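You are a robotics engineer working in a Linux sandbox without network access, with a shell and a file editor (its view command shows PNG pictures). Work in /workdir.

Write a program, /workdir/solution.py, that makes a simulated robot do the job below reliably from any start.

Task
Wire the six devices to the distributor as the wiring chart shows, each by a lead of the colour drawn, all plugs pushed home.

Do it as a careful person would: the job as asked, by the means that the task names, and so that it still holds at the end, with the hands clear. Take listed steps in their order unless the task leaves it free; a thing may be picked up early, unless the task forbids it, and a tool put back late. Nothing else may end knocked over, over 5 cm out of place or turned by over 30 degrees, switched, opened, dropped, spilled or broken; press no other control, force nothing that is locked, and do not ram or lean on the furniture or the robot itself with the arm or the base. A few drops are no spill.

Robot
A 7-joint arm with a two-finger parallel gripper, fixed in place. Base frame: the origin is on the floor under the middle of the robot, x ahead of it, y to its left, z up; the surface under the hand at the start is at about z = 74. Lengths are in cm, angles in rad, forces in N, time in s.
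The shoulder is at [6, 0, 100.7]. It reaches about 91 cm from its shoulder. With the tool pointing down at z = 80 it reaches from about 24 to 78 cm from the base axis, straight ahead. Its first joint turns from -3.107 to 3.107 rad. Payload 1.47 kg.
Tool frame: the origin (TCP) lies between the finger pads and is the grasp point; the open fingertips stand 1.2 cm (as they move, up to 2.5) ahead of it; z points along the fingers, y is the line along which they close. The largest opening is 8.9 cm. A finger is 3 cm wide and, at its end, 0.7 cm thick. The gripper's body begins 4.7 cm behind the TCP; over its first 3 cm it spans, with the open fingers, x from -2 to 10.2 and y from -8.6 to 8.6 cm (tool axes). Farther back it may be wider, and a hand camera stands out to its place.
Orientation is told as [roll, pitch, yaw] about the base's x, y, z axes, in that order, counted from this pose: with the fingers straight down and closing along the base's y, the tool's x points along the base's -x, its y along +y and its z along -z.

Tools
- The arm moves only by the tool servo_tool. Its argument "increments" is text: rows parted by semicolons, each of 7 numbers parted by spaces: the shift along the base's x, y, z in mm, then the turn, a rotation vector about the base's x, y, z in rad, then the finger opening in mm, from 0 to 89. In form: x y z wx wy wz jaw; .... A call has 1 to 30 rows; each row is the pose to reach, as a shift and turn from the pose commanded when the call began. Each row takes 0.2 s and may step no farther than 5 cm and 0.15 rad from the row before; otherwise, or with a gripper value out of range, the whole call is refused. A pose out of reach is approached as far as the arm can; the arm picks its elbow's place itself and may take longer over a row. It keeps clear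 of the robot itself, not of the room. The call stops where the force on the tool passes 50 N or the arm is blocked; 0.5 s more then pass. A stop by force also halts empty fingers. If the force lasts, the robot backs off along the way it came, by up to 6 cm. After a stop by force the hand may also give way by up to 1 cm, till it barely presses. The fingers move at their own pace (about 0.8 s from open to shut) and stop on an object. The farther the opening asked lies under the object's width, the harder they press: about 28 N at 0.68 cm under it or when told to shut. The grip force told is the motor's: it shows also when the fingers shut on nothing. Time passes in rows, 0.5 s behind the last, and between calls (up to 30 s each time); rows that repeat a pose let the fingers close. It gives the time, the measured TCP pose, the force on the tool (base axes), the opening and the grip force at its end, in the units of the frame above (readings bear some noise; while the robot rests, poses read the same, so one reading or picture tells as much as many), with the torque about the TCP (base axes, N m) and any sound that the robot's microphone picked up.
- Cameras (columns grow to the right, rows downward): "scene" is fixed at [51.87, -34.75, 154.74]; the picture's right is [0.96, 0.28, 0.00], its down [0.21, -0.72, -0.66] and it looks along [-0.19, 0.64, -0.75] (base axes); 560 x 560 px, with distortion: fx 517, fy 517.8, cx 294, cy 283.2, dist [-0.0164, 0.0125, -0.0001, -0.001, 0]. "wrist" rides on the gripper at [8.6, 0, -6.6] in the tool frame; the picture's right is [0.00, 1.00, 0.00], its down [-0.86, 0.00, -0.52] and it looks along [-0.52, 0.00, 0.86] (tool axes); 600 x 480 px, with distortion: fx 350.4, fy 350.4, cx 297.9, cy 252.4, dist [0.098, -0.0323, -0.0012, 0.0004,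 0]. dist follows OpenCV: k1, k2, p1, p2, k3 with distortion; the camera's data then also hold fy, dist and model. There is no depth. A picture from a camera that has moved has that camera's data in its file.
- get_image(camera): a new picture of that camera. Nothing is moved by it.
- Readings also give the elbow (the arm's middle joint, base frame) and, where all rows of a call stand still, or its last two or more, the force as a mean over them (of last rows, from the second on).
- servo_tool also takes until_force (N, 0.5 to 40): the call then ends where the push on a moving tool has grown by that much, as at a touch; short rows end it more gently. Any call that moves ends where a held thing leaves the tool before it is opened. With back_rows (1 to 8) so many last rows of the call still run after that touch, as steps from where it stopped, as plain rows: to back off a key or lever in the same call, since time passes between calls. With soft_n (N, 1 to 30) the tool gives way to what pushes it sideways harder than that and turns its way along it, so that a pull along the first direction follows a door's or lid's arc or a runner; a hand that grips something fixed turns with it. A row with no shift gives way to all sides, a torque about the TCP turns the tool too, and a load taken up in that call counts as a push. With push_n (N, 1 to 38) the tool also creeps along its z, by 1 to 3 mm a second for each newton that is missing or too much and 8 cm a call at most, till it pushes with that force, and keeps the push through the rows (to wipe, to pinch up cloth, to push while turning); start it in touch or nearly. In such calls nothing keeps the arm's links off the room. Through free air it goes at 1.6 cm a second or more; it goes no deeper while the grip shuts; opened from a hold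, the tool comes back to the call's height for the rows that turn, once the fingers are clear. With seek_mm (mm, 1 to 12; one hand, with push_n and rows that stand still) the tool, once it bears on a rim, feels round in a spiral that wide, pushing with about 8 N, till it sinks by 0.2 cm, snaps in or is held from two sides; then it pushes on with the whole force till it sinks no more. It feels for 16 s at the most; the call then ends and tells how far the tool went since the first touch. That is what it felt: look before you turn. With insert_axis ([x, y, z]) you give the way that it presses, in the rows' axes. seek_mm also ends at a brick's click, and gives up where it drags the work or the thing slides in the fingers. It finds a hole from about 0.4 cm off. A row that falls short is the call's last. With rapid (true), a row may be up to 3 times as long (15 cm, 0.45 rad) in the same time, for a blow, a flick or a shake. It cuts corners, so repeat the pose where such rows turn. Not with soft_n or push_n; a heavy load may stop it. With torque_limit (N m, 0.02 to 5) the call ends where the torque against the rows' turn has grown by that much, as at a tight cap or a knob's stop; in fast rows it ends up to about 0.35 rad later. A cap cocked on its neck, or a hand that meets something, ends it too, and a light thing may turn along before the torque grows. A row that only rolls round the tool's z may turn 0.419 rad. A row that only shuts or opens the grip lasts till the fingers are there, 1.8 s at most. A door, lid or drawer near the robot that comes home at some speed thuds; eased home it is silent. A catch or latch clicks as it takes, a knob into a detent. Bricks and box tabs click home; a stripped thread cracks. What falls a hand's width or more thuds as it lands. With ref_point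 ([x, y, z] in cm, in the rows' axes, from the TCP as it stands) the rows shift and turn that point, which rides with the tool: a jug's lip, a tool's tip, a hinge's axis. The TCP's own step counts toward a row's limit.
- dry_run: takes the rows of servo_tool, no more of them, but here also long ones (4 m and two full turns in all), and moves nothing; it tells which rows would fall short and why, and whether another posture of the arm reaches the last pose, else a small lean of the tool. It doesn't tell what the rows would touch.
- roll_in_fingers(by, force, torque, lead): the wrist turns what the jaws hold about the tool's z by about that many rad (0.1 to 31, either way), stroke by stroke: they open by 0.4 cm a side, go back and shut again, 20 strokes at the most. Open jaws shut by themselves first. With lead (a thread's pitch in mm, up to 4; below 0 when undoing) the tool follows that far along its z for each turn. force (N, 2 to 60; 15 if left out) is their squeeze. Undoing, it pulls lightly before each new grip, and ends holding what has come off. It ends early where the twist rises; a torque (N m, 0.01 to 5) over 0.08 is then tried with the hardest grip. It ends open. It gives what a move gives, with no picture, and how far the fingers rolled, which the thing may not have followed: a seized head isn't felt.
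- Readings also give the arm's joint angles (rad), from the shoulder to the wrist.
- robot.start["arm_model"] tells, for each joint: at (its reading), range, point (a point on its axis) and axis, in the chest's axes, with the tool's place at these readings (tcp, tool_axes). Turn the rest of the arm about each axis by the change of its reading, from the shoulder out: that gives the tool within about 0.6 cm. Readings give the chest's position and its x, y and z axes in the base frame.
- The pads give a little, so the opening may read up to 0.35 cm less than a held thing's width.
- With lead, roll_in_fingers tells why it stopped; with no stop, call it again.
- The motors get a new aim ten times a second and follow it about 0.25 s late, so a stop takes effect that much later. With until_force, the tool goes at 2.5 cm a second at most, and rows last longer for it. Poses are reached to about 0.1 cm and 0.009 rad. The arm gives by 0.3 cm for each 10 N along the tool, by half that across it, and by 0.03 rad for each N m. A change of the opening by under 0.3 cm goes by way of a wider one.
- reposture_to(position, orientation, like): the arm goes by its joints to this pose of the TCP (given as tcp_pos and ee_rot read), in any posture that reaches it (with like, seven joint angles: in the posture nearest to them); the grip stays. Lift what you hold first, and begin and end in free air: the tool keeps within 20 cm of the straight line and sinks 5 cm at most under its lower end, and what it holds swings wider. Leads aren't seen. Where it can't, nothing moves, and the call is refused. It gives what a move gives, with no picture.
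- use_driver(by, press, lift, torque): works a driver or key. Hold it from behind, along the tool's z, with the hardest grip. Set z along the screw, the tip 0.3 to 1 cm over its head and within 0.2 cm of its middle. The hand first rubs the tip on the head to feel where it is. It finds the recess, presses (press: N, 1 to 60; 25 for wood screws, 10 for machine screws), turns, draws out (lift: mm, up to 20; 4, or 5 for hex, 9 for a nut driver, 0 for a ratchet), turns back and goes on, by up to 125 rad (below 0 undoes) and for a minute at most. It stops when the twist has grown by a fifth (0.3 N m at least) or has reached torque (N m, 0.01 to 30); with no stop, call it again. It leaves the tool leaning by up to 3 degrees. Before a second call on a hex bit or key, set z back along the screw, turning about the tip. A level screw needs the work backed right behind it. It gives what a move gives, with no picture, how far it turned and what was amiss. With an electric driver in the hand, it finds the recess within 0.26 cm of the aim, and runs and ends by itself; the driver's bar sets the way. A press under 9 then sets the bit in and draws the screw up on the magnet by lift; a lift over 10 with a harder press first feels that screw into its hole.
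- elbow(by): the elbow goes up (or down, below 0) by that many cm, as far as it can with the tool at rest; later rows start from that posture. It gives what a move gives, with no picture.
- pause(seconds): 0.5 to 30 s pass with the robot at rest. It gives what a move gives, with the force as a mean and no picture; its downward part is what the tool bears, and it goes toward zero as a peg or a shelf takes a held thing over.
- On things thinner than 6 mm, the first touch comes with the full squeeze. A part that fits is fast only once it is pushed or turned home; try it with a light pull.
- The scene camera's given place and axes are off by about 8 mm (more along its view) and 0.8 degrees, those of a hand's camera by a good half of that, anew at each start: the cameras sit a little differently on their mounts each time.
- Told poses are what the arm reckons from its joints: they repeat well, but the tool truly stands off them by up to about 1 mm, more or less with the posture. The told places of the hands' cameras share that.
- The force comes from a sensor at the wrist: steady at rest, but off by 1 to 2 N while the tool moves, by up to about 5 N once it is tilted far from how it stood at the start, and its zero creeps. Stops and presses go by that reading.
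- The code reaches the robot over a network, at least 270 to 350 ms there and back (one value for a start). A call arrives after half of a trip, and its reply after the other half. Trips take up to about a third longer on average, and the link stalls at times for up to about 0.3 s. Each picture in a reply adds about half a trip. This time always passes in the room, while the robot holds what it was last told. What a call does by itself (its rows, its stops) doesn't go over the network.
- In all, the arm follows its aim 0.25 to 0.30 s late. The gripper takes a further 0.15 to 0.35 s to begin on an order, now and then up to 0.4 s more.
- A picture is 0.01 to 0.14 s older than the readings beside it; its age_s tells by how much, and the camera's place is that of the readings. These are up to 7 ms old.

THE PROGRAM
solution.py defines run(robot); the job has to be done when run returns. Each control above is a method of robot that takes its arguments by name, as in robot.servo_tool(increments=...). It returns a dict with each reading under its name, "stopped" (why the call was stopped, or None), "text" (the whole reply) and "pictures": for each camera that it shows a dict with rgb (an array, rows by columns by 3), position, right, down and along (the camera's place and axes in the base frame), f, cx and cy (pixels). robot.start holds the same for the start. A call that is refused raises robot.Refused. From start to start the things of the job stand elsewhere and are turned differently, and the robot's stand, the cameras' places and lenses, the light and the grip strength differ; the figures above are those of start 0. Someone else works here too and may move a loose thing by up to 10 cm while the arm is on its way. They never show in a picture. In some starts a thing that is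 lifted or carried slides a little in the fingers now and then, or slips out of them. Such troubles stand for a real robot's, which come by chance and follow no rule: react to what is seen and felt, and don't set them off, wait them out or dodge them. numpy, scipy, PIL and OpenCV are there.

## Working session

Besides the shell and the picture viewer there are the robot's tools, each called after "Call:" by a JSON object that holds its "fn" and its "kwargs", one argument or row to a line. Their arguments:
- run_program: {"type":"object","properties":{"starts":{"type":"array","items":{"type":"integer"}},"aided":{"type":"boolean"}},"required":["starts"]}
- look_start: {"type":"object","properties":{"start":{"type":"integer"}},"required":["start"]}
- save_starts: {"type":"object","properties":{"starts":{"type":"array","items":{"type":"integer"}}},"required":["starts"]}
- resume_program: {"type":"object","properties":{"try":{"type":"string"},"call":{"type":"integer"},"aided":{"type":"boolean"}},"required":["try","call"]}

Start 0 reads:
time_s: 0.0
tcp_pos: [5.84, 40.21, 101.7]
ee_rot: [-0.002, 0.0, 0.0]
contact_force: [0.0, 0.0, 0.0]
moment: [0.0, 0.0, 0.0]
finger_gap: 8.9
gripper_force: 0.1
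joint angles: [1.536, -0.253, 0.035, 2.159, 0.01, 1.237, -1.574]
elbow: [5.7, -2.19, 130.38]
chest position: [-0.0, 0.01, 100.7]
chest axes: [[1.0, 0.0, 0.0], [0.0, 1.0, 0.0], [0.0, 0.0, 1.0]]
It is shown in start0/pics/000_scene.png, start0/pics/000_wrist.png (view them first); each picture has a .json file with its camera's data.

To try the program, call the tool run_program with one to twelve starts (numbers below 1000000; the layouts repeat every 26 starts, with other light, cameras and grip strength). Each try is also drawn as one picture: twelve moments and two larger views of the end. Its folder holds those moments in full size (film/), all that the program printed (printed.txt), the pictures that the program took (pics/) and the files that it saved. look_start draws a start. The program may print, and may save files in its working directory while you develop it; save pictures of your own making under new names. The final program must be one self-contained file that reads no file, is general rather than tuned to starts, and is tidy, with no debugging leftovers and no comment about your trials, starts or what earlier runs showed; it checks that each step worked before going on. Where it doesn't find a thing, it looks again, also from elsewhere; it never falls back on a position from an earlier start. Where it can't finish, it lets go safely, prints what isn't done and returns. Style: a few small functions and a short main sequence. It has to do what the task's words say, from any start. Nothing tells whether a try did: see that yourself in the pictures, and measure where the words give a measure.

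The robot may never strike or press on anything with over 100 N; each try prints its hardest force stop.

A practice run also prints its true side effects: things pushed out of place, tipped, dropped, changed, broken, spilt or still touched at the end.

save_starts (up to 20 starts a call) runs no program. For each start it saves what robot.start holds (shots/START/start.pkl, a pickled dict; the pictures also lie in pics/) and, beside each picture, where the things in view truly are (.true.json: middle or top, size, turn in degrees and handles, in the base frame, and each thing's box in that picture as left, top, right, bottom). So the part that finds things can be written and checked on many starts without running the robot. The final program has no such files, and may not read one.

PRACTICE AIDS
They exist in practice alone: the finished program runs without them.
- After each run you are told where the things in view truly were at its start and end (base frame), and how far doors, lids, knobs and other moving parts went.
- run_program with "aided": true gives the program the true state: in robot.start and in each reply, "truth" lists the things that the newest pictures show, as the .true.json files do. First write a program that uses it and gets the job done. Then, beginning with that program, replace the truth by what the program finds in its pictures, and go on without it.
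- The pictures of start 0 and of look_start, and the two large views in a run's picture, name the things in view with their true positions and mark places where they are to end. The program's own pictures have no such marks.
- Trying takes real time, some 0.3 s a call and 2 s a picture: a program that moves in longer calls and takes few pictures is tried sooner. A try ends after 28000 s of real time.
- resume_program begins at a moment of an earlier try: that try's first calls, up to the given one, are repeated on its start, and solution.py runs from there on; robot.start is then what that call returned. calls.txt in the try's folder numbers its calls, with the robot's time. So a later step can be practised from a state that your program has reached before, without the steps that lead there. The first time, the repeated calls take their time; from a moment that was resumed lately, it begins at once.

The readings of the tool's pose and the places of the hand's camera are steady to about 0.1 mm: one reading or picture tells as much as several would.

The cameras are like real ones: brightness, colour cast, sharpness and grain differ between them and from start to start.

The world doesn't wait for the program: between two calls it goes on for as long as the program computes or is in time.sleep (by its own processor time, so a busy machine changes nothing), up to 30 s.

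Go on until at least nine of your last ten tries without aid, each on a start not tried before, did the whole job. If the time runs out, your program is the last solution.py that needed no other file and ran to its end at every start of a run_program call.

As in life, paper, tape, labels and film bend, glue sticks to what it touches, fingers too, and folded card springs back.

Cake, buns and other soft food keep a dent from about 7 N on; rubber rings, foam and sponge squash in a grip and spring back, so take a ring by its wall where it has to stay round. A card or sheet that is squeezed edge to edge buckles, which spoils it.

```bash
cd /workdir; ls -laR . | head -50; cat start0/pics/*.json; nproc; free -g
```

```text
.:
total 16
drwxr-xr-x  4 agent agent 4096 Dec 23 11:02 .
drwxr-xr-x 22 root  root  4096 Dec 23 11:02 ..
drwxr-xr-x  2 agent agent 4096 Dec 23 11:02 pics
drwxr-xr-x  3 agent agent 4096 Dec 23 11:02 start0

./pics:
total 8
drwxr-xr-x 2 agent agent 4096 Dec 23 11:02 .
drwxr-xr-x 4 agent agent 4096 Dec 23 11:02 ..

./start0:
total 12
drwxr-xr-x 3 agent agent 4096 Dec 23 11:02 .
drwxr-xr-x 4 agent agent 4096 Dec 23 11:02 ..
drwxr-xr-x 2 agent agent 4096 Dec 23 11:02 pics

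./start0/pics:
total 816
drwxr-xr-x 2 agent agent   4096 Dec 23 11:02 .
drwxr-xr-x 3 agent agent   4096 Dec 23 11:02 ..
-rw-r--r-- 1 agent agent    274 Jan  1  1970 000_scene.json
-rw-r--r-- 1 agent agent 461658 Jan  1  1970 000_scene.png
-rw-r--r-- 1 agent agent    271 Jan  1  1970 000_wrist.json
-rw-r--r-- 1 agent agent 352866 Jan  1  1970 000_wrist.png
{"position": [51.87, -34.75, 154.74], "right": [0.9593, 0.2824, 0.0], "down": [0.2109, -0.7166, -0.6648], "along": [-0.1877, 0.6378, -0.747], "f": 517.0, "cx": 294.0, "cy": 283.2, "fy": 517.8, "dist": [-0.0164, 0.0125, -0.0001, -0.001, 0], "model": "radial", "age_s": 0.028}{"position": [-2.81, 40.19, 108.41], "right": [-0.0004, 1.0, -0.001], "down": [0.8561, 0.001, 0.5167], "along": [0.5167, -0.0007, -0.8561], "f": 350.4, "cx": 297.9, "cy": 252.4, "fy": 350.4, "dist": [0.098, -0.0323, -0.0012, 0.0004, 0], "model": "radial", "age_s": 0.046}2
               total        used        free      shared  buff/cache   available
Mem:               3           0           3           0           0           3
Swap:              0           0           0
```

View /workdir/start0/pics/000_scene.png

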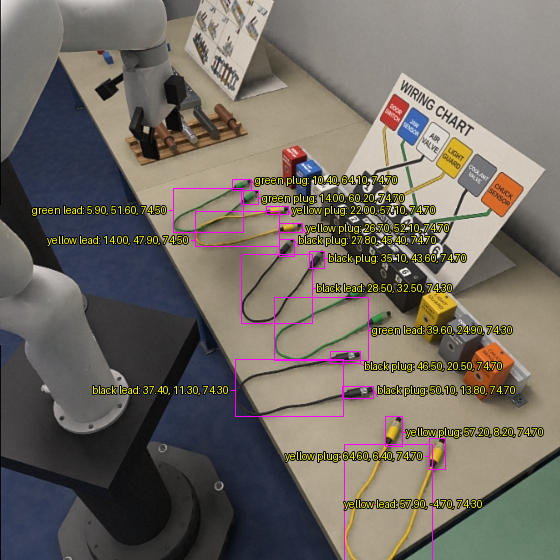

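View /workdir/start0/pics/000_wrist.png

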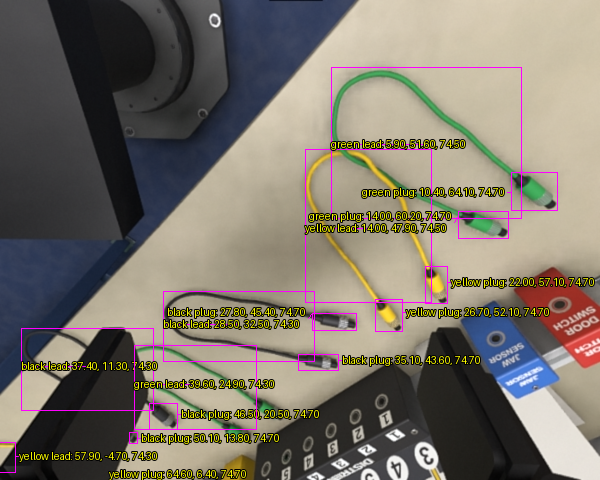

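Call:
{"fn": "save_starts", "kwargs": {
  "starts": [0,1,2,3,4,5,6,7,8,9,10,11,12,13,14,15,16,17,18,19]
}}

```text
shots/0: start.pkl, pics/000_scene.true.json, pics/000_wrist.true.json
shots/1: start.pkl, pics/000_scene.true.json, pics/000_wrist.true.json
shots/2: start.pkl, pics/000_scene.true.json, pics/000_wrist.true.json
shots/3: start.pkl, pics/000_scene.true.json, pics/000_wrist.true.json
shots/4: start.pkl, pics/000_scene.true.json, pics/000_wrist.true.json
shots/5: start.pkl, pics/000_scene.true.json, pics/000_wrist.true.json
shots/6: start.pkl, pics/000_scene.true.json, pics/000_wrist.true.json
shots/7: start.pkl, pics/000_scene.true.json, pics/000_wrist.true.json
shots/8: start.pkl, pics/000_scene.true.json, pics/000_wrist.true.json
shots/9: start.pkl, pics/000_scene.true.json, pics/000_wrist.true.json
shots/10: start.pkl, pics/000_scene.true.json, pics/000_wrist.true.json
shots/11: start.pkl, pics/000_scene.true.json, pics/000_wrist.true.json
shots/12: start.pkl, pics/000_scene.true.json, pics/000_wrist.true.json
shots/13: start.pkl, pics/000_scene.true.json, pics/000_wrist.true.json
shots/14: start.pkl, pics/000_scene.true.json, pics/000_wrist.true.json
shots/15: start.pkl, pics/000_scene.true.json, pics/000_wrist.true.json
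shots/16: start.pkl, pics/000_scene.true.json, pics/000_wrist.true.json
shots/17: start.pkl, pics/000_scene.true.json, pics/000_wrist.true.json
shots/18: start.pkl, pics/000_scene.true.json, pics/000_wrist.true.json
shots/19: start.pkl, pics/000_scene.true.json, pics/000_wrist.true.json
```

Call:
{"fn": "save_starts", "kwargs": {
  "starts": [20,21,22,23,24,25]
}}

```text
shots/20: start.pkl, pics/000_scene.true.json, pics/000_wrist.true.json
shots/21: start.pkl, pics/000_scene.true.json, pics/000_wrist.true.json
shots/22: start.pkl, pics/000_scene.true.json, pics/000_wrist.true.json
shots/23: start.pkl, pics/000_scene.true.json, pics/000_wrist.true.json
shots/24: start.pkl, pics/000_scene.true.json, pics/000_wrist.true.json
shots/25: start.pkl, pics/000_scene.true.json, pics/000_wrist.true.json
```

```bash
cd /workdir; ls -R shots/0; cat shots/0/pics/000_scene.true.json; python3 -c "
import pickle
d=pickle.load(open('shots/0/start.pkl','rb'))
for k,v in d.items():
    if k=='pictures':
        for c,p in v.items(): print(c,{a:(b if a!='rgb' else b.shape) for a,b in p.items()})
    else: print(k,v)
"; python3 -V; pip list 2>/dev/null
```

```text
shots/0:
pics
start.pkl

shots/0/pics:
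000_scene.json
000_scene.png
000_scene.true.json
000_wrist.json
000_wrist.png
000_wrist.true.json
{"time_s": 0.0, "things": [{"name": "yellow lead", "centre": [14.0, 47.9, 74.5], "corners": [[9.1, 41.8, 74.2], [24.6, 50.7, 74.7], [19.8, 55.8, 74.7], [6.5, 46.3, 74.6]], "top_z": 74.9, "box": [195, 211, 279, 246]}, {"name": "yellow plug", "centre": [22.0, 57.1, 74.7], "size": [1.5, 1.5, 5.5], "yaw": -61.0, "tilt": 90, "foot_top_z": [73.9, 75.6], "box": [266, 206, 288, 214]}, {"name": "yellow plug", "centre": [26.7, 52.1, 74.7], "size": [1.5, 1.5, 5.5], "yaw": -55.0, "tilt": 90, "foot_top_z": [73.9, 75.5], "box": [279, 223, 302, 232]}, {"name": "green lead", "centre": [5.9, 51.6, 74.5], "corners": [[0.0, 46.7, 74.5], [4.4, 44.0, 75.1], [13.0, 57.9, 74.7], [9.0, 62.0, 74.7]], "top_z": 75.1, "box": [173, 188, 243, 232]}, {"name": "green plug", "centre": [10.4, 64.1, 74.7], "size": [1.5, 1.5, 5.5], "yaw": -35.0, "tilt": 90, "foot_top_z": [73.9, 75.6], "box": [232, 179, 251, 190]}, {"name": "green plug", "centre": [14.0, 60.2, 74.7], "size": [1.5, 1.5, 5.5], "yaw": -24.0, "tilt": 90, "foot_top_z": [73.9, 75.6], "box": [241, 190, 258, 204]}, {"name": "black lead", "centre": [37.4, 11.3, 74.3], "corners": [[33.0, 5.3, 74.2], [47.8, 12.6, 74.7], [44.2, 19.3, 74.7], [29.8, 9.9, 74.2]], "top_z": 74.7, "box": [235, 359, 343, 416]}, {"name": "black plug", "centre": [46.5, 20.5, 74.7], "size": [1.5, 1.5, 5.5], "yaw": -62.0, "tilt": 90, "foot_top_z": [74.0, 75.5], "box": [330, 351, 360, 363]}, {"name": "black plug", "centre": [50.1, 13.8, 74.7], "size": [1.5, 1.5, 5.5], "yaw": -62.0, "tilt": 90, "foot_top_z": [74.0, 75.5], "box": [342, 386, 373, 398]}, {"name": "yellow lead", "centre": [57.9, -4.7, 74.3], "corners": [[53.5, -10.9, 74.2], [58.4, -12.5, 74.2], [63.9, 3.9, 74.7], [56.6, 5.7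, 74.7]], "top_z": 74.7, "box": [344, 444, 432, 570]}, {"name": "yellow plug", "centre": [57.2, 8.2, 74.7], "size": [1.5, 1.5, 5.5], "yaw": -14.0, "tilt": 90, "foot_top_z": [74.0, 75.5], "box": [385, 416, 402, 446]}, {"name": "yellow plug", "centre": [64.6, 6.4, 74.7], "size": [1.5, 1.5, 5.5], "yaw": -14.0, "tilt": 90, "foot_top_z": [74.0, 75.5], "box": [429, 438, 445, 469]}, {"name": "black lead", "centre": [28.5, 32.5, 74.3], "corners": [[24.5, 26.0, 74.2], [30.0, 25.2, 74.2], [34.5, 41.1, 74.7], [27.1, 43.0, 74.7]], "top_z": 74.7, "box": [241, 254, 312, 323]}, {"name": "black plug", "centre": [27.8, 45.4, 74.7], "size": [1.5, 1.5, 5.5], "yaw": -14.0, "tilt": 90, "foot_top_z": [74.0, 75.5], "box": [279, 239, 294, 256]}, {"name": "black plug", "centre": [35.1, 43.6, 74.7], "size": [1.5, 1.5, 5.5], "yaw": -14.0, "tilt": 90, "foot_top_z": [74.0, 75.5], "box": [309, 251, 324, 268]}, {"name": "green lead", "centre": [39.6, 24.9, 74.3], "corners": [[32.9, 21.2, 74.2], [37.3, 17.7, 74.2], [49.1, 29.3, 74.7], [43.6, 34.6, 74.7]], "top_z": 74.7, "box": [274, 297, 368, 360]}]}stopped None
text time_s: 0.0
tcp_pos: [5.84, 40.21, 101.7]
ee_rot: [-0.002, 0.0, 0.0]
contact_force: [0.0, 0.0, 0.0]
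moment: [0.0, 0.0, 0.0]
finger_gap: 8.9
gripper_force: 0.1
joint angles: [1.536, -0.253, 0.035, 2.159, 0.01, 1.237, -1.574]
elbow: [5.7, -2.19, 130.38]
chest position: [-0.0, 0.01, 100.7]
chest axes: [[1.0, 0.0, 0.0], [0.0, 1.0, 0.0], [0.0, 0.0, 1.0]]
time_s 0.0
tcp_pos [5.84, 40.21, 101.7]
ee_rot [-0.002, 0.0, 0.0]
contact_force [0.0, 0.0, 0.0]
moment [0.0, 0.0, 0.0]
finger_gap 8.9
gripper_force 0.1
joint angles [1.536, -0.253, 0.035, 2.159, 0.01, 1.237, -1.574]
elbow [5.7, -2.19, 130.38]
chest position [-0.0, 0.01, 100.7]
chest axes [[1.0, 0.0, 0.0], [0.0, 1.0, 0.0], [0.0, 0.0, 1.0]]
scene {'position': array([ 51.87, -34.75, 154.74]), 'right': array([0.9593, 0.2824, 0.    ]), 'down': array([ 0.2109, -0.7166, -0.6648]), 'along': array([-0.1877,  0.6378, -0.747 ]), 'f': 517.0, 'cx': 294.0, 'cy': 283.2, 'fy': 517.8, 'dist': array([-0.0164,  0.0125, -0.0001, -0.001 ,  0.    ]), 'model': 'radial', 'age_s': 0.028, 'rgb': (560, 560, 3)}
wrist {'position': array([ -2.81,  40.19, 108.41]), 'right': array([-4.e-04,  1.e+00, -1.e-03]), 'down': array([0.8561, 0.001 , 0.5167]), 'along': array([ 5.167e-01, -7.000e-04, -8.561e-01]), 'f': 350.4, 'cx': 297.9, 'cy': 252.4, 'fy': 350.4, 'dist': array([ 0.098 , -0.0323, -0.0012,  0.0004,  0.    ]), 'model': 'radial', 'age_s': 0.046, 'rgb': (480, 600, 3)}
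arm_model {'at': [1.53589, -0.2529, 0.03473, 2.1595, 0.0096, 1.23674, -1.57499], 'range': [[-3.05433, 3.05433], [-2.02458, 2.05949], [-3.05433, 3.05433], [-0.05236, 3.15905], [-3.05433, 3.05433], [-1.65806, 3.10669], [-3.05433, 3.05433]], 'point': [[6.0, 0.0, 0.0], [6.0, 0.0, 0.0], [5.74, -7.33, 28.37], [5.74, -2.25, 29.68], [5.82, 32.64, 25.71], [5.82, 32.64, 25.71], [5.84, 40.23, 16.0]], 'axis': [[0.0, 0.0, 1.0], [-0.9994, 0.0348, 0.0], [-0.0087, -0.2501, 0.9682], [-1.0, 0.0012, -0.0087], [0.004, 0.9441, -0.3296], [-1.0, 0.0044, 0.0004], [-0.0004, -0.0017, -1.0]], 'slides': [False, False, False, False, False, False, False], 'tcp': [5.84, 40.2, 1.02], 'tool_axes': [[-1.0, 0.0001, 0.0004], [0.0001, 1.0, -0.0017], [-0.0004, -0.0017, -1.0]]}
Python 3.13.15
```

```bash
cd /workdir; mkdir -p tmp; python3 -c "
import cv2,numpy as np
for k in range(3):
    ims=[cv2.imread(f'shots/{i}/pics/000_scene.png') if i<26 else np.zeros((560,560,3),np.uint8) for i in range(9*k,9*k+9)]
    cv2.imwrite(f'tmp/m{k}.png',np.vstack([np.hstack(ims[j*3:j*3+3]) for j in range(3)]))
"
```

```text
(no output)
```

View /workdir/tmp/m0.png

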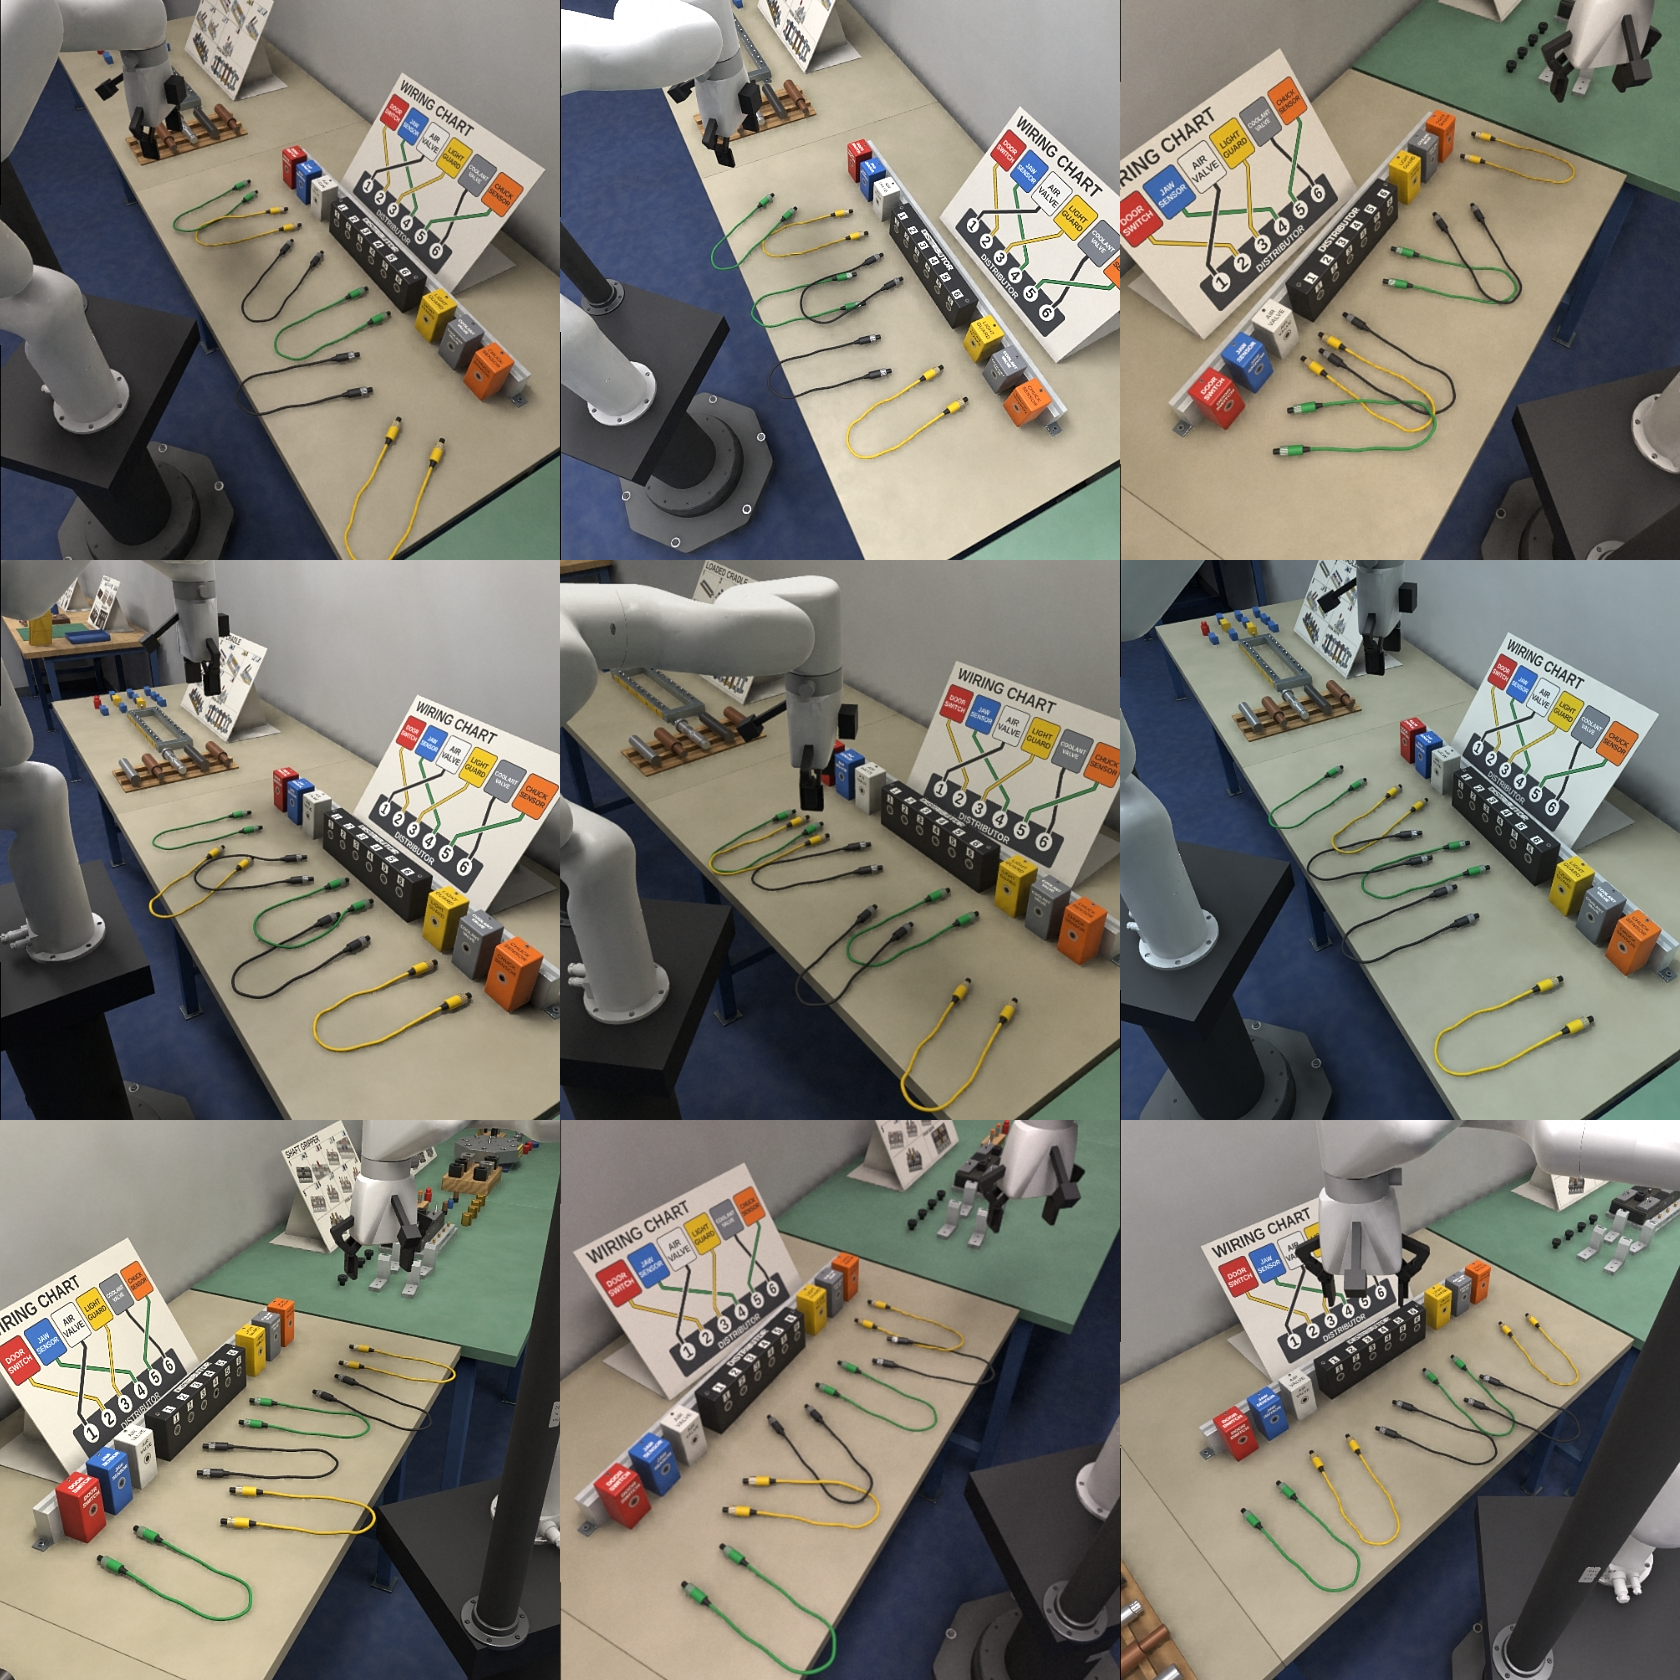

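View /workdir/tmp/m1.png

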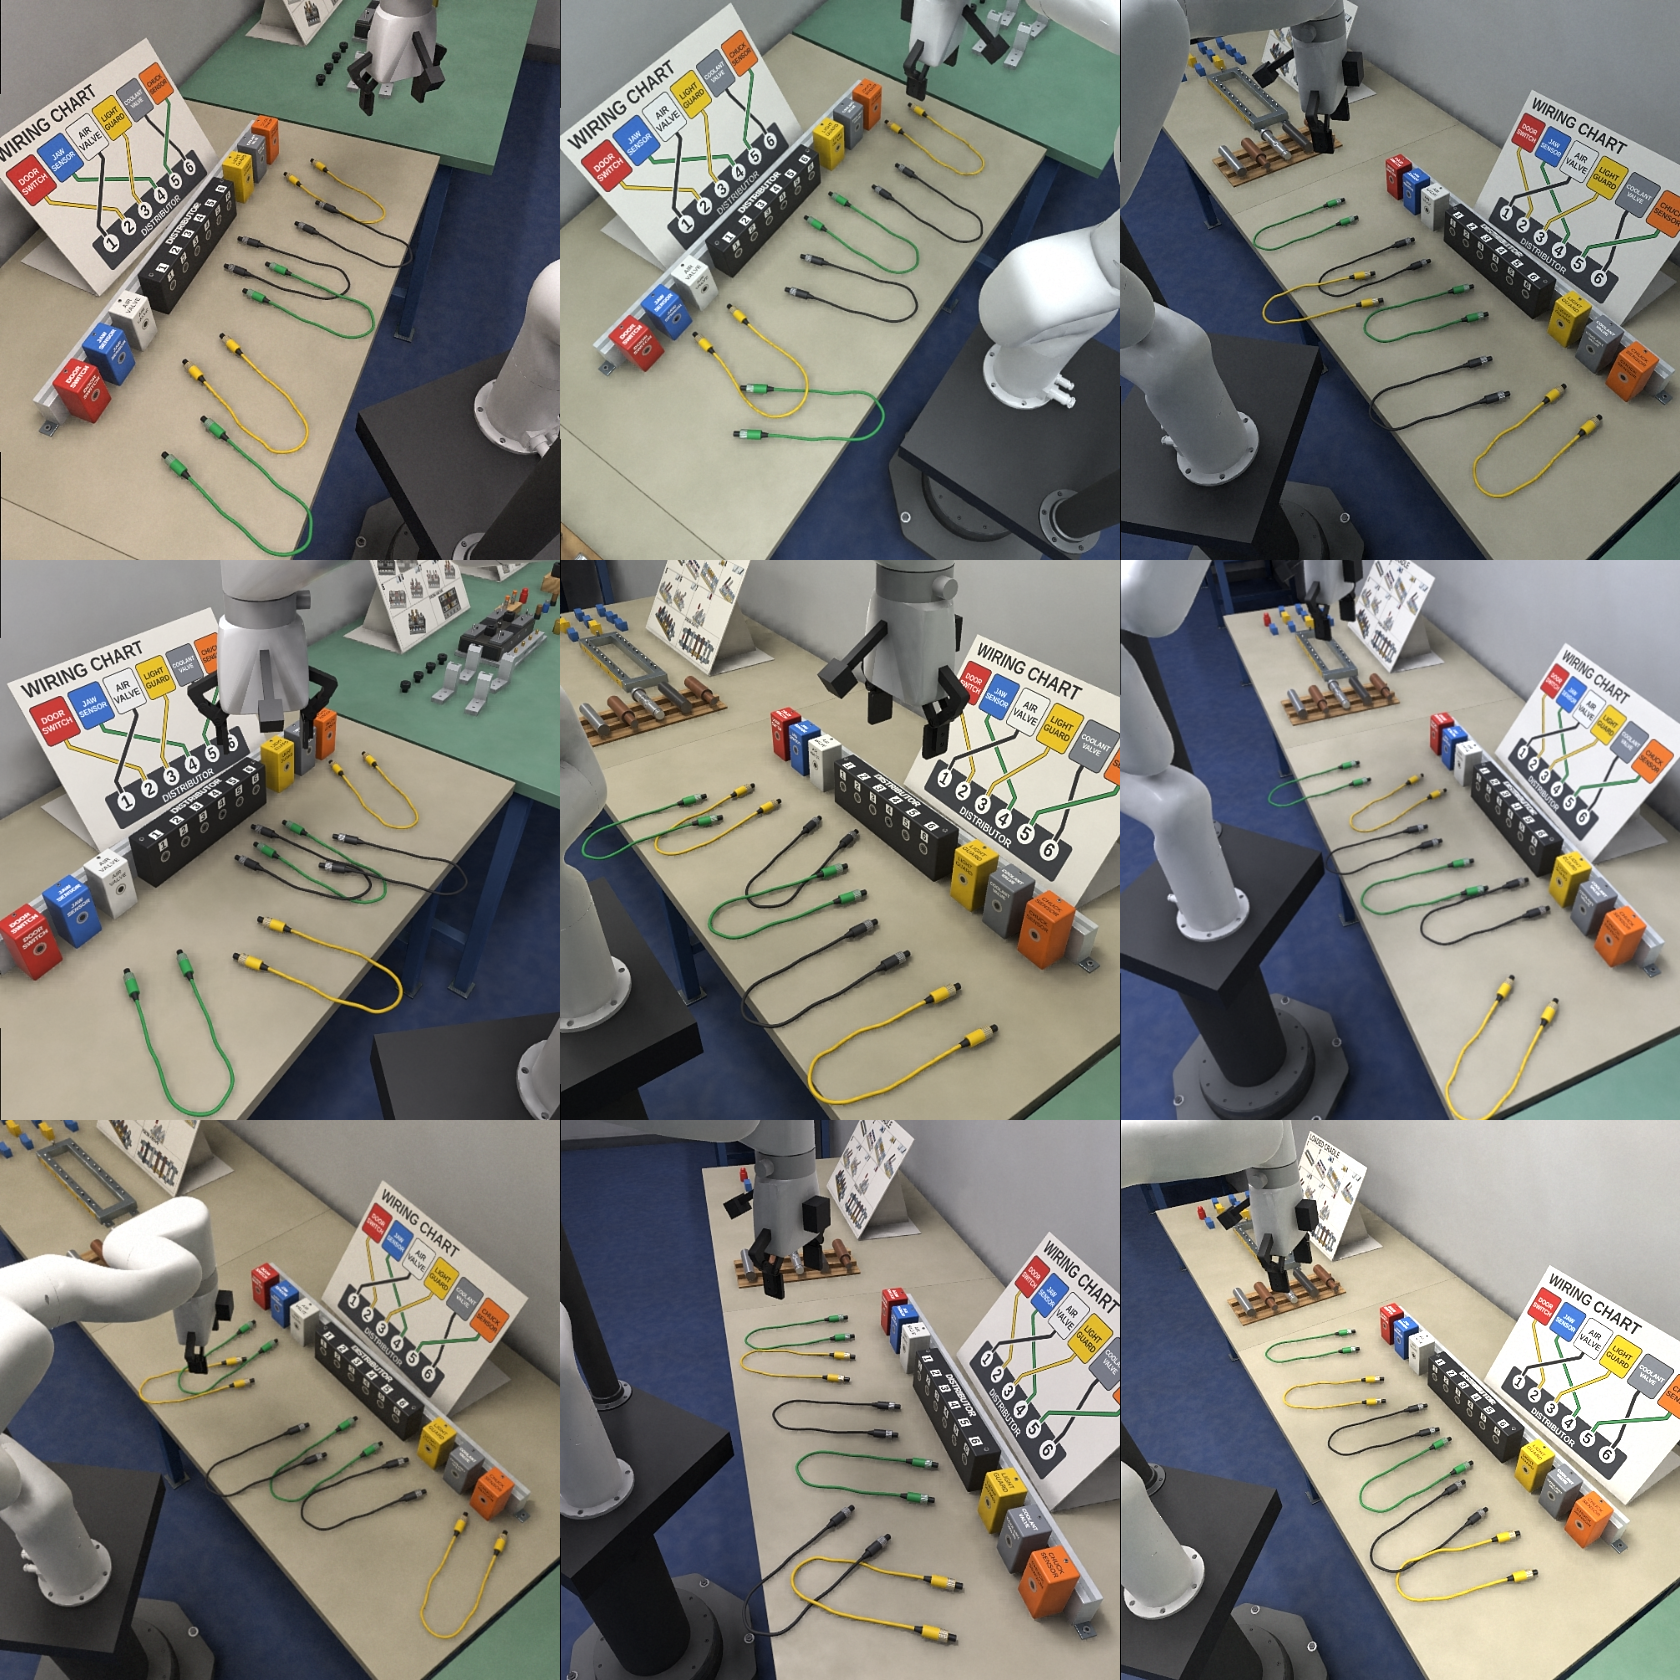

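View /workdir/tmp/m2.png

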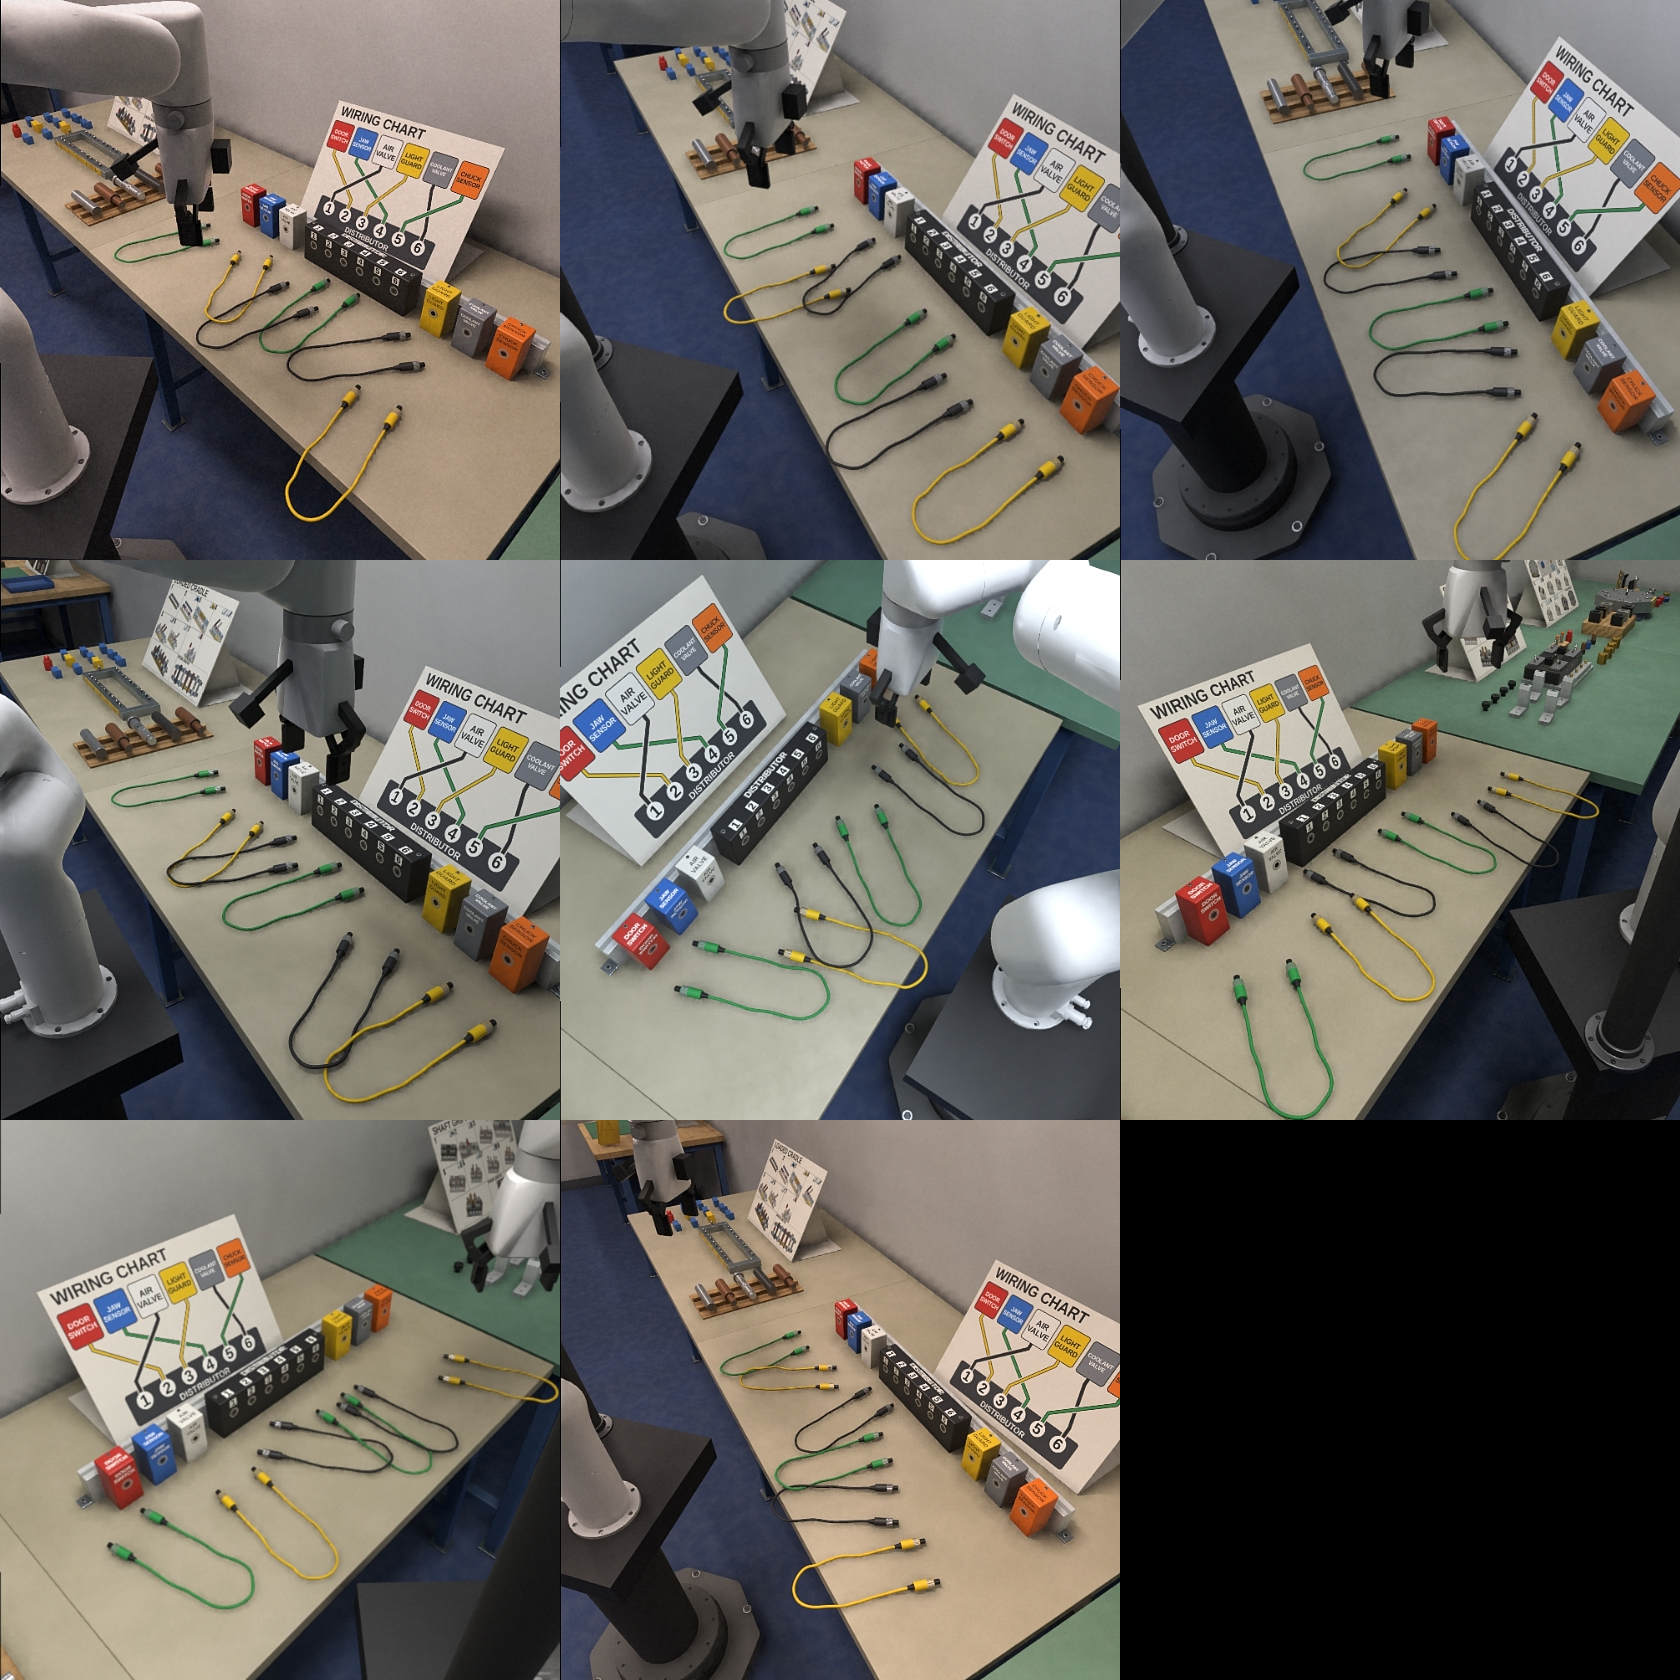

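```bash
cd /workdir; python3 -c "
import pickle,json,numpy as np
np.set_printoptions(precision=2,suppress=True)
names=set()
for i in range(26):
    d=pickle.load(open(f'shots/{i}/start.pkl','rb'))
    s=d['pictures']['scene'];w=d['pictures']['wrist']
    T=json.load(open(f'shots/{i}/pics/000_scene.true.json'))['things']+json.load(open(f'shots/{i}/pics/000_wrist.true.json'))['things']
    names|={t['name'] for t in T}
    P=np.array(list({tuple(t['centre']) for t in T if 'plug' in t['name']}))
    r=np.hypot(P[:,0]-6,P[:,1])
    print(i,d['tcp_pos'],d['ee_rot'],d['chest position'][2],s['position'],s['f'],w['f'],len(P),P.mean(0),r.min().round(),r.max().round(),P[:,2].max(), np.array(d['joint angles'])[[0,6]])
print(names)
"; python3 -c "import cv2,scipy,numpy;print(cv2.__version__,scipy.__version__,numpy.__version__)"; python3 -c "import torch" ; which gcc g++ cc
python3 -c "
import cv2,numpy as np
ims=[cv2.imread(f'shots/{i}/pics/000_wrist.png') for i in [0,4,8,12,13,15,18,21,22]]
cv2.imwrite(f'tmp/m0.png',np.vstack([np.hstack(ims[j*3:j*3+3]) for j in range(3)]))
"
```

```text
0 [5.84, 40.21, 101.7] [-0.002, 0.0, 0.0] 100.7 [ 51.87 -34.75 154.74] 517.0 350.4 10 [35.44 37.14 74.7 ] 45.0 64.0 74.7 [ 1.54 -1.57]
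1 [16.37, 41.63, 104.05] [0.0, 0.0, 0.0] 100.69 [ 59.37 -16.99 165.41] 490.7 350.4 10 [40.91 38.24 74.71] 48.0 63.0 74.8 [ 1.32 -1.82]
2 [47.44, 4.64, 108.3] [0.004, 0.002, -0.002] 100.69 [-16.95  47.36 161.39] 593.0 350.4 10 [43.19 35.86 74.71] 52.0 71.0 74.8 [ 1.53 -2.58]
3 [41.31, 20.91, 106.89] [0.0, 0.0, 0.0] 100.71 [  5.93 -77.48 134.51] 537.4 350.4 10 [47.17 -6.82 74.7 ] 33.0 63.0 74.7 [ 1.08 -2.5 ]
4 [33.8, 15.71, 103.69] [0.0, 0.0, 0.0] 100.71 [ 52.16 -73.81 158.88] 740.3 350.4 10 [37.5  31.09 74.71] 40.0 57.0 74.8 [ 1.09 -2.37]
5 [30.01, 42.16, 108.04] [0.0, 0.002, 0.004] 100.7 [ 58.36 -44.53 147.82] 552.0 350.4 10 [41.17 29.51 74.72] 44.0 65.0 74.8 [ 1.04 -2.09]
6 [38.17, 13.35, 105.29] [0.0, 0.0, 0.0] 100.69 [-65.67  65.55 153.15] 756.8 350.4 10 [38.2  33.04 74.7 ] 45.0 64.0 74.7 [ 1.27 -2.39]
7 [38.17, 8.79, 107.74] [0.0, 0.0, 0.0] 100.7 [-35.06  57.91 151.9 ] 584.9 350.4 10 [34.89 44.   74.71] 48.0 68.0 74.8 [ 1.18 -2.48]
8 [26.35, 39.77, 110.56] [0.002, 0.0, 0.002] 100.7 [-30.83  32.8  152.6 ] 508.3 350.4 10 [35.32 33.85 74.71] 38.0 61.0 74.8 [ 1.08 -2.05]
9 [52.12, -0.94, 102.07] [-0.002, 0.0, 0.001] 100.71 [-19.56  48.54 152.  ] 573.1 350.4 10 [47.65 25.17 74.7 ] 46.0 67.0 74.7 [ 1.65 -2.67]
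10 [40.31, -22.59, 104.08] [0.0, 0.002, 0.001] 100.69 [  8.6   45.22 163.94] 569.3 350.4 10 [47.36 -1.08 74.7 ] 41.0 64.0 74.7 [-0.7   2.53]
11 [18.35, 38.86, 109.17] [-0.002, 0.0, 0.004] 100.71 [ 43.2  -31.83 152.69] 529.1 350.4 10 [34.07 35.65 74.71] 37.0 63.0 74.8 [ 1.25 -1.88]
12 [40.4, 32.36, 104.13] [0.0, 0.0, 0.0] 100.7 [-21.63  36.97 143.36] 596.6 350.4 10 [47.9  29.67 74.71] 43.0 71.0 74.8 [ 0.75 -2.39]
13 [45.47, -16.23, 107.72] [0.0, 0.0, 0.0] 100.69 [  2.22 -66.51 142.21] 663.9 350.4 10 [44.14  3.61 74.71] 38.0 51.0 74.8 [-0.85  2.68]
14 [12.2, 43.71, 111.93] [0.002, 0.0, 0.0] 100.68 [ 63.6  -44.53 150.81] 539.1 350.4 10 [38.8  31.47 74.7 ] 43.0 61.0 74.7 [ 1.42 -1.71]
15 [25.84, 30.81, 101.82] [0.0, 0.0, 0.0] 100.72 [ 50.99 -46.87 193.17] 719.3 350.4 10 [47.71 35.36 74.71] 48.0 75.0 74.8 [ 1.   -2.14]
16 [27.53, 29.45, 105.19] [0.0, 0.0, 0.0] 100.7 [ 72.69 -30.47 145.79] 556.8 350.4 10 [37.94 33.77 74.7 ] 41.0 63.0 74.7 [ 0.93 -2.2 ]
17 [17.84, 41.68, 110.62] [0.0, 0.0, 0.0] 100.71 [ 53.99 -26.82 153.28] 483.3 350.4 10 [39.62 41.93 74.7 ] 53.0 72.0 74.7 [ 1.28 -1.85]
18 [26.99, 23.36, 101.52] [0.002, 0.0, 0.0] 100.69 [ 42.65 -41.55 139.25] 503.1 350.4 10 [40.84 37.35 74.72] 47.0 66.0 74.8 [ 0.82 -2.31]
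19 [19.14, 37.97, 104.93] [0.0, 0.0, 0.005] 100.69 [ 52.04 -28.75 148.67] 552.5 350.4 10 [36.59 42.9  74.7 ] 48.0 67.0 74.7 [ 1.16 -1.93]
20 [28.29, 41.7, 105.65] [0.0, 0.0, 0.0] 100.71 [ 63.97 -35.79 156.  ] 569.1 350.4 10 [43.67 31.68 74.71] 47.0 67.0 74.8 [ 1.08 -2.06]
21 [40.57, -7.62, 104.96] [0.0, 0.0, -0.002] 100.68 [  2.5  -62.28 138.62] 583.3 350.4 10 [47.35  6.74 74.71] 40.0 64.0 74.8 [-0.58  2.8 ]
22 [42.44, -17.65, 102.53] [-0.002, -0.002, 0.0] 100.71 [ 16.1   37.29 164.7 ] 579.4 350.4 10 [47.8 -4.9 74.7] 37.0 61.0 74.7 [-0.74  2.63]
23 [45.37, 21.02, 106.1] [0.0, 0.0, 0.0] 100.7 [-44.38  55.1  138.19] 557.5 350.4 10 [32.85 36.73 74.7 ] 43.0 65.0 74.7 [ 0.62 -2.64]
24 [42.41, -0.47, 109.19] [0.0, 0.0, 0.0] 100.69 [-27.    32.14 151.78] 572.1 350.4 10 [44.84 28.18 74.7 ] 47.0 62.0 74.7 [ 1.33 -2.57]
25 [6.02, 43.61, 111.6] [0.0, 0.0, 0.002] 100.72 [ 65.65 -35.81 149.61] 481.6 350.4 10 [44.5  32.81 74.7 ] 52.0 62.0 74.7 [ 1.55 -1.57]
{'green plug', 'green lead', 'yellow plug', 'black lead', 'black plug', 'yellow lead'}
4.12.0 1.16.1 2.3.5Traceback (most recent call last):
  File "<string>", line 1, in <module>
    import torch
ModuleNotFoundError: No module named 'torch'
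which: no gcc in (/usr/local/sbin:/usr/local/bin:/usr/sbin:/usr/bin:/sbin:/bin)
which: no g++ in (/usr/local/sbin:/usr/local/bin:/usr/sbin:/usr/bin:/sbin:/bin)
which: no cc in (/usr/local/sbin:/usr/local/bin:/usr/sbin:/usr/bin:/sbin:/bin)
```

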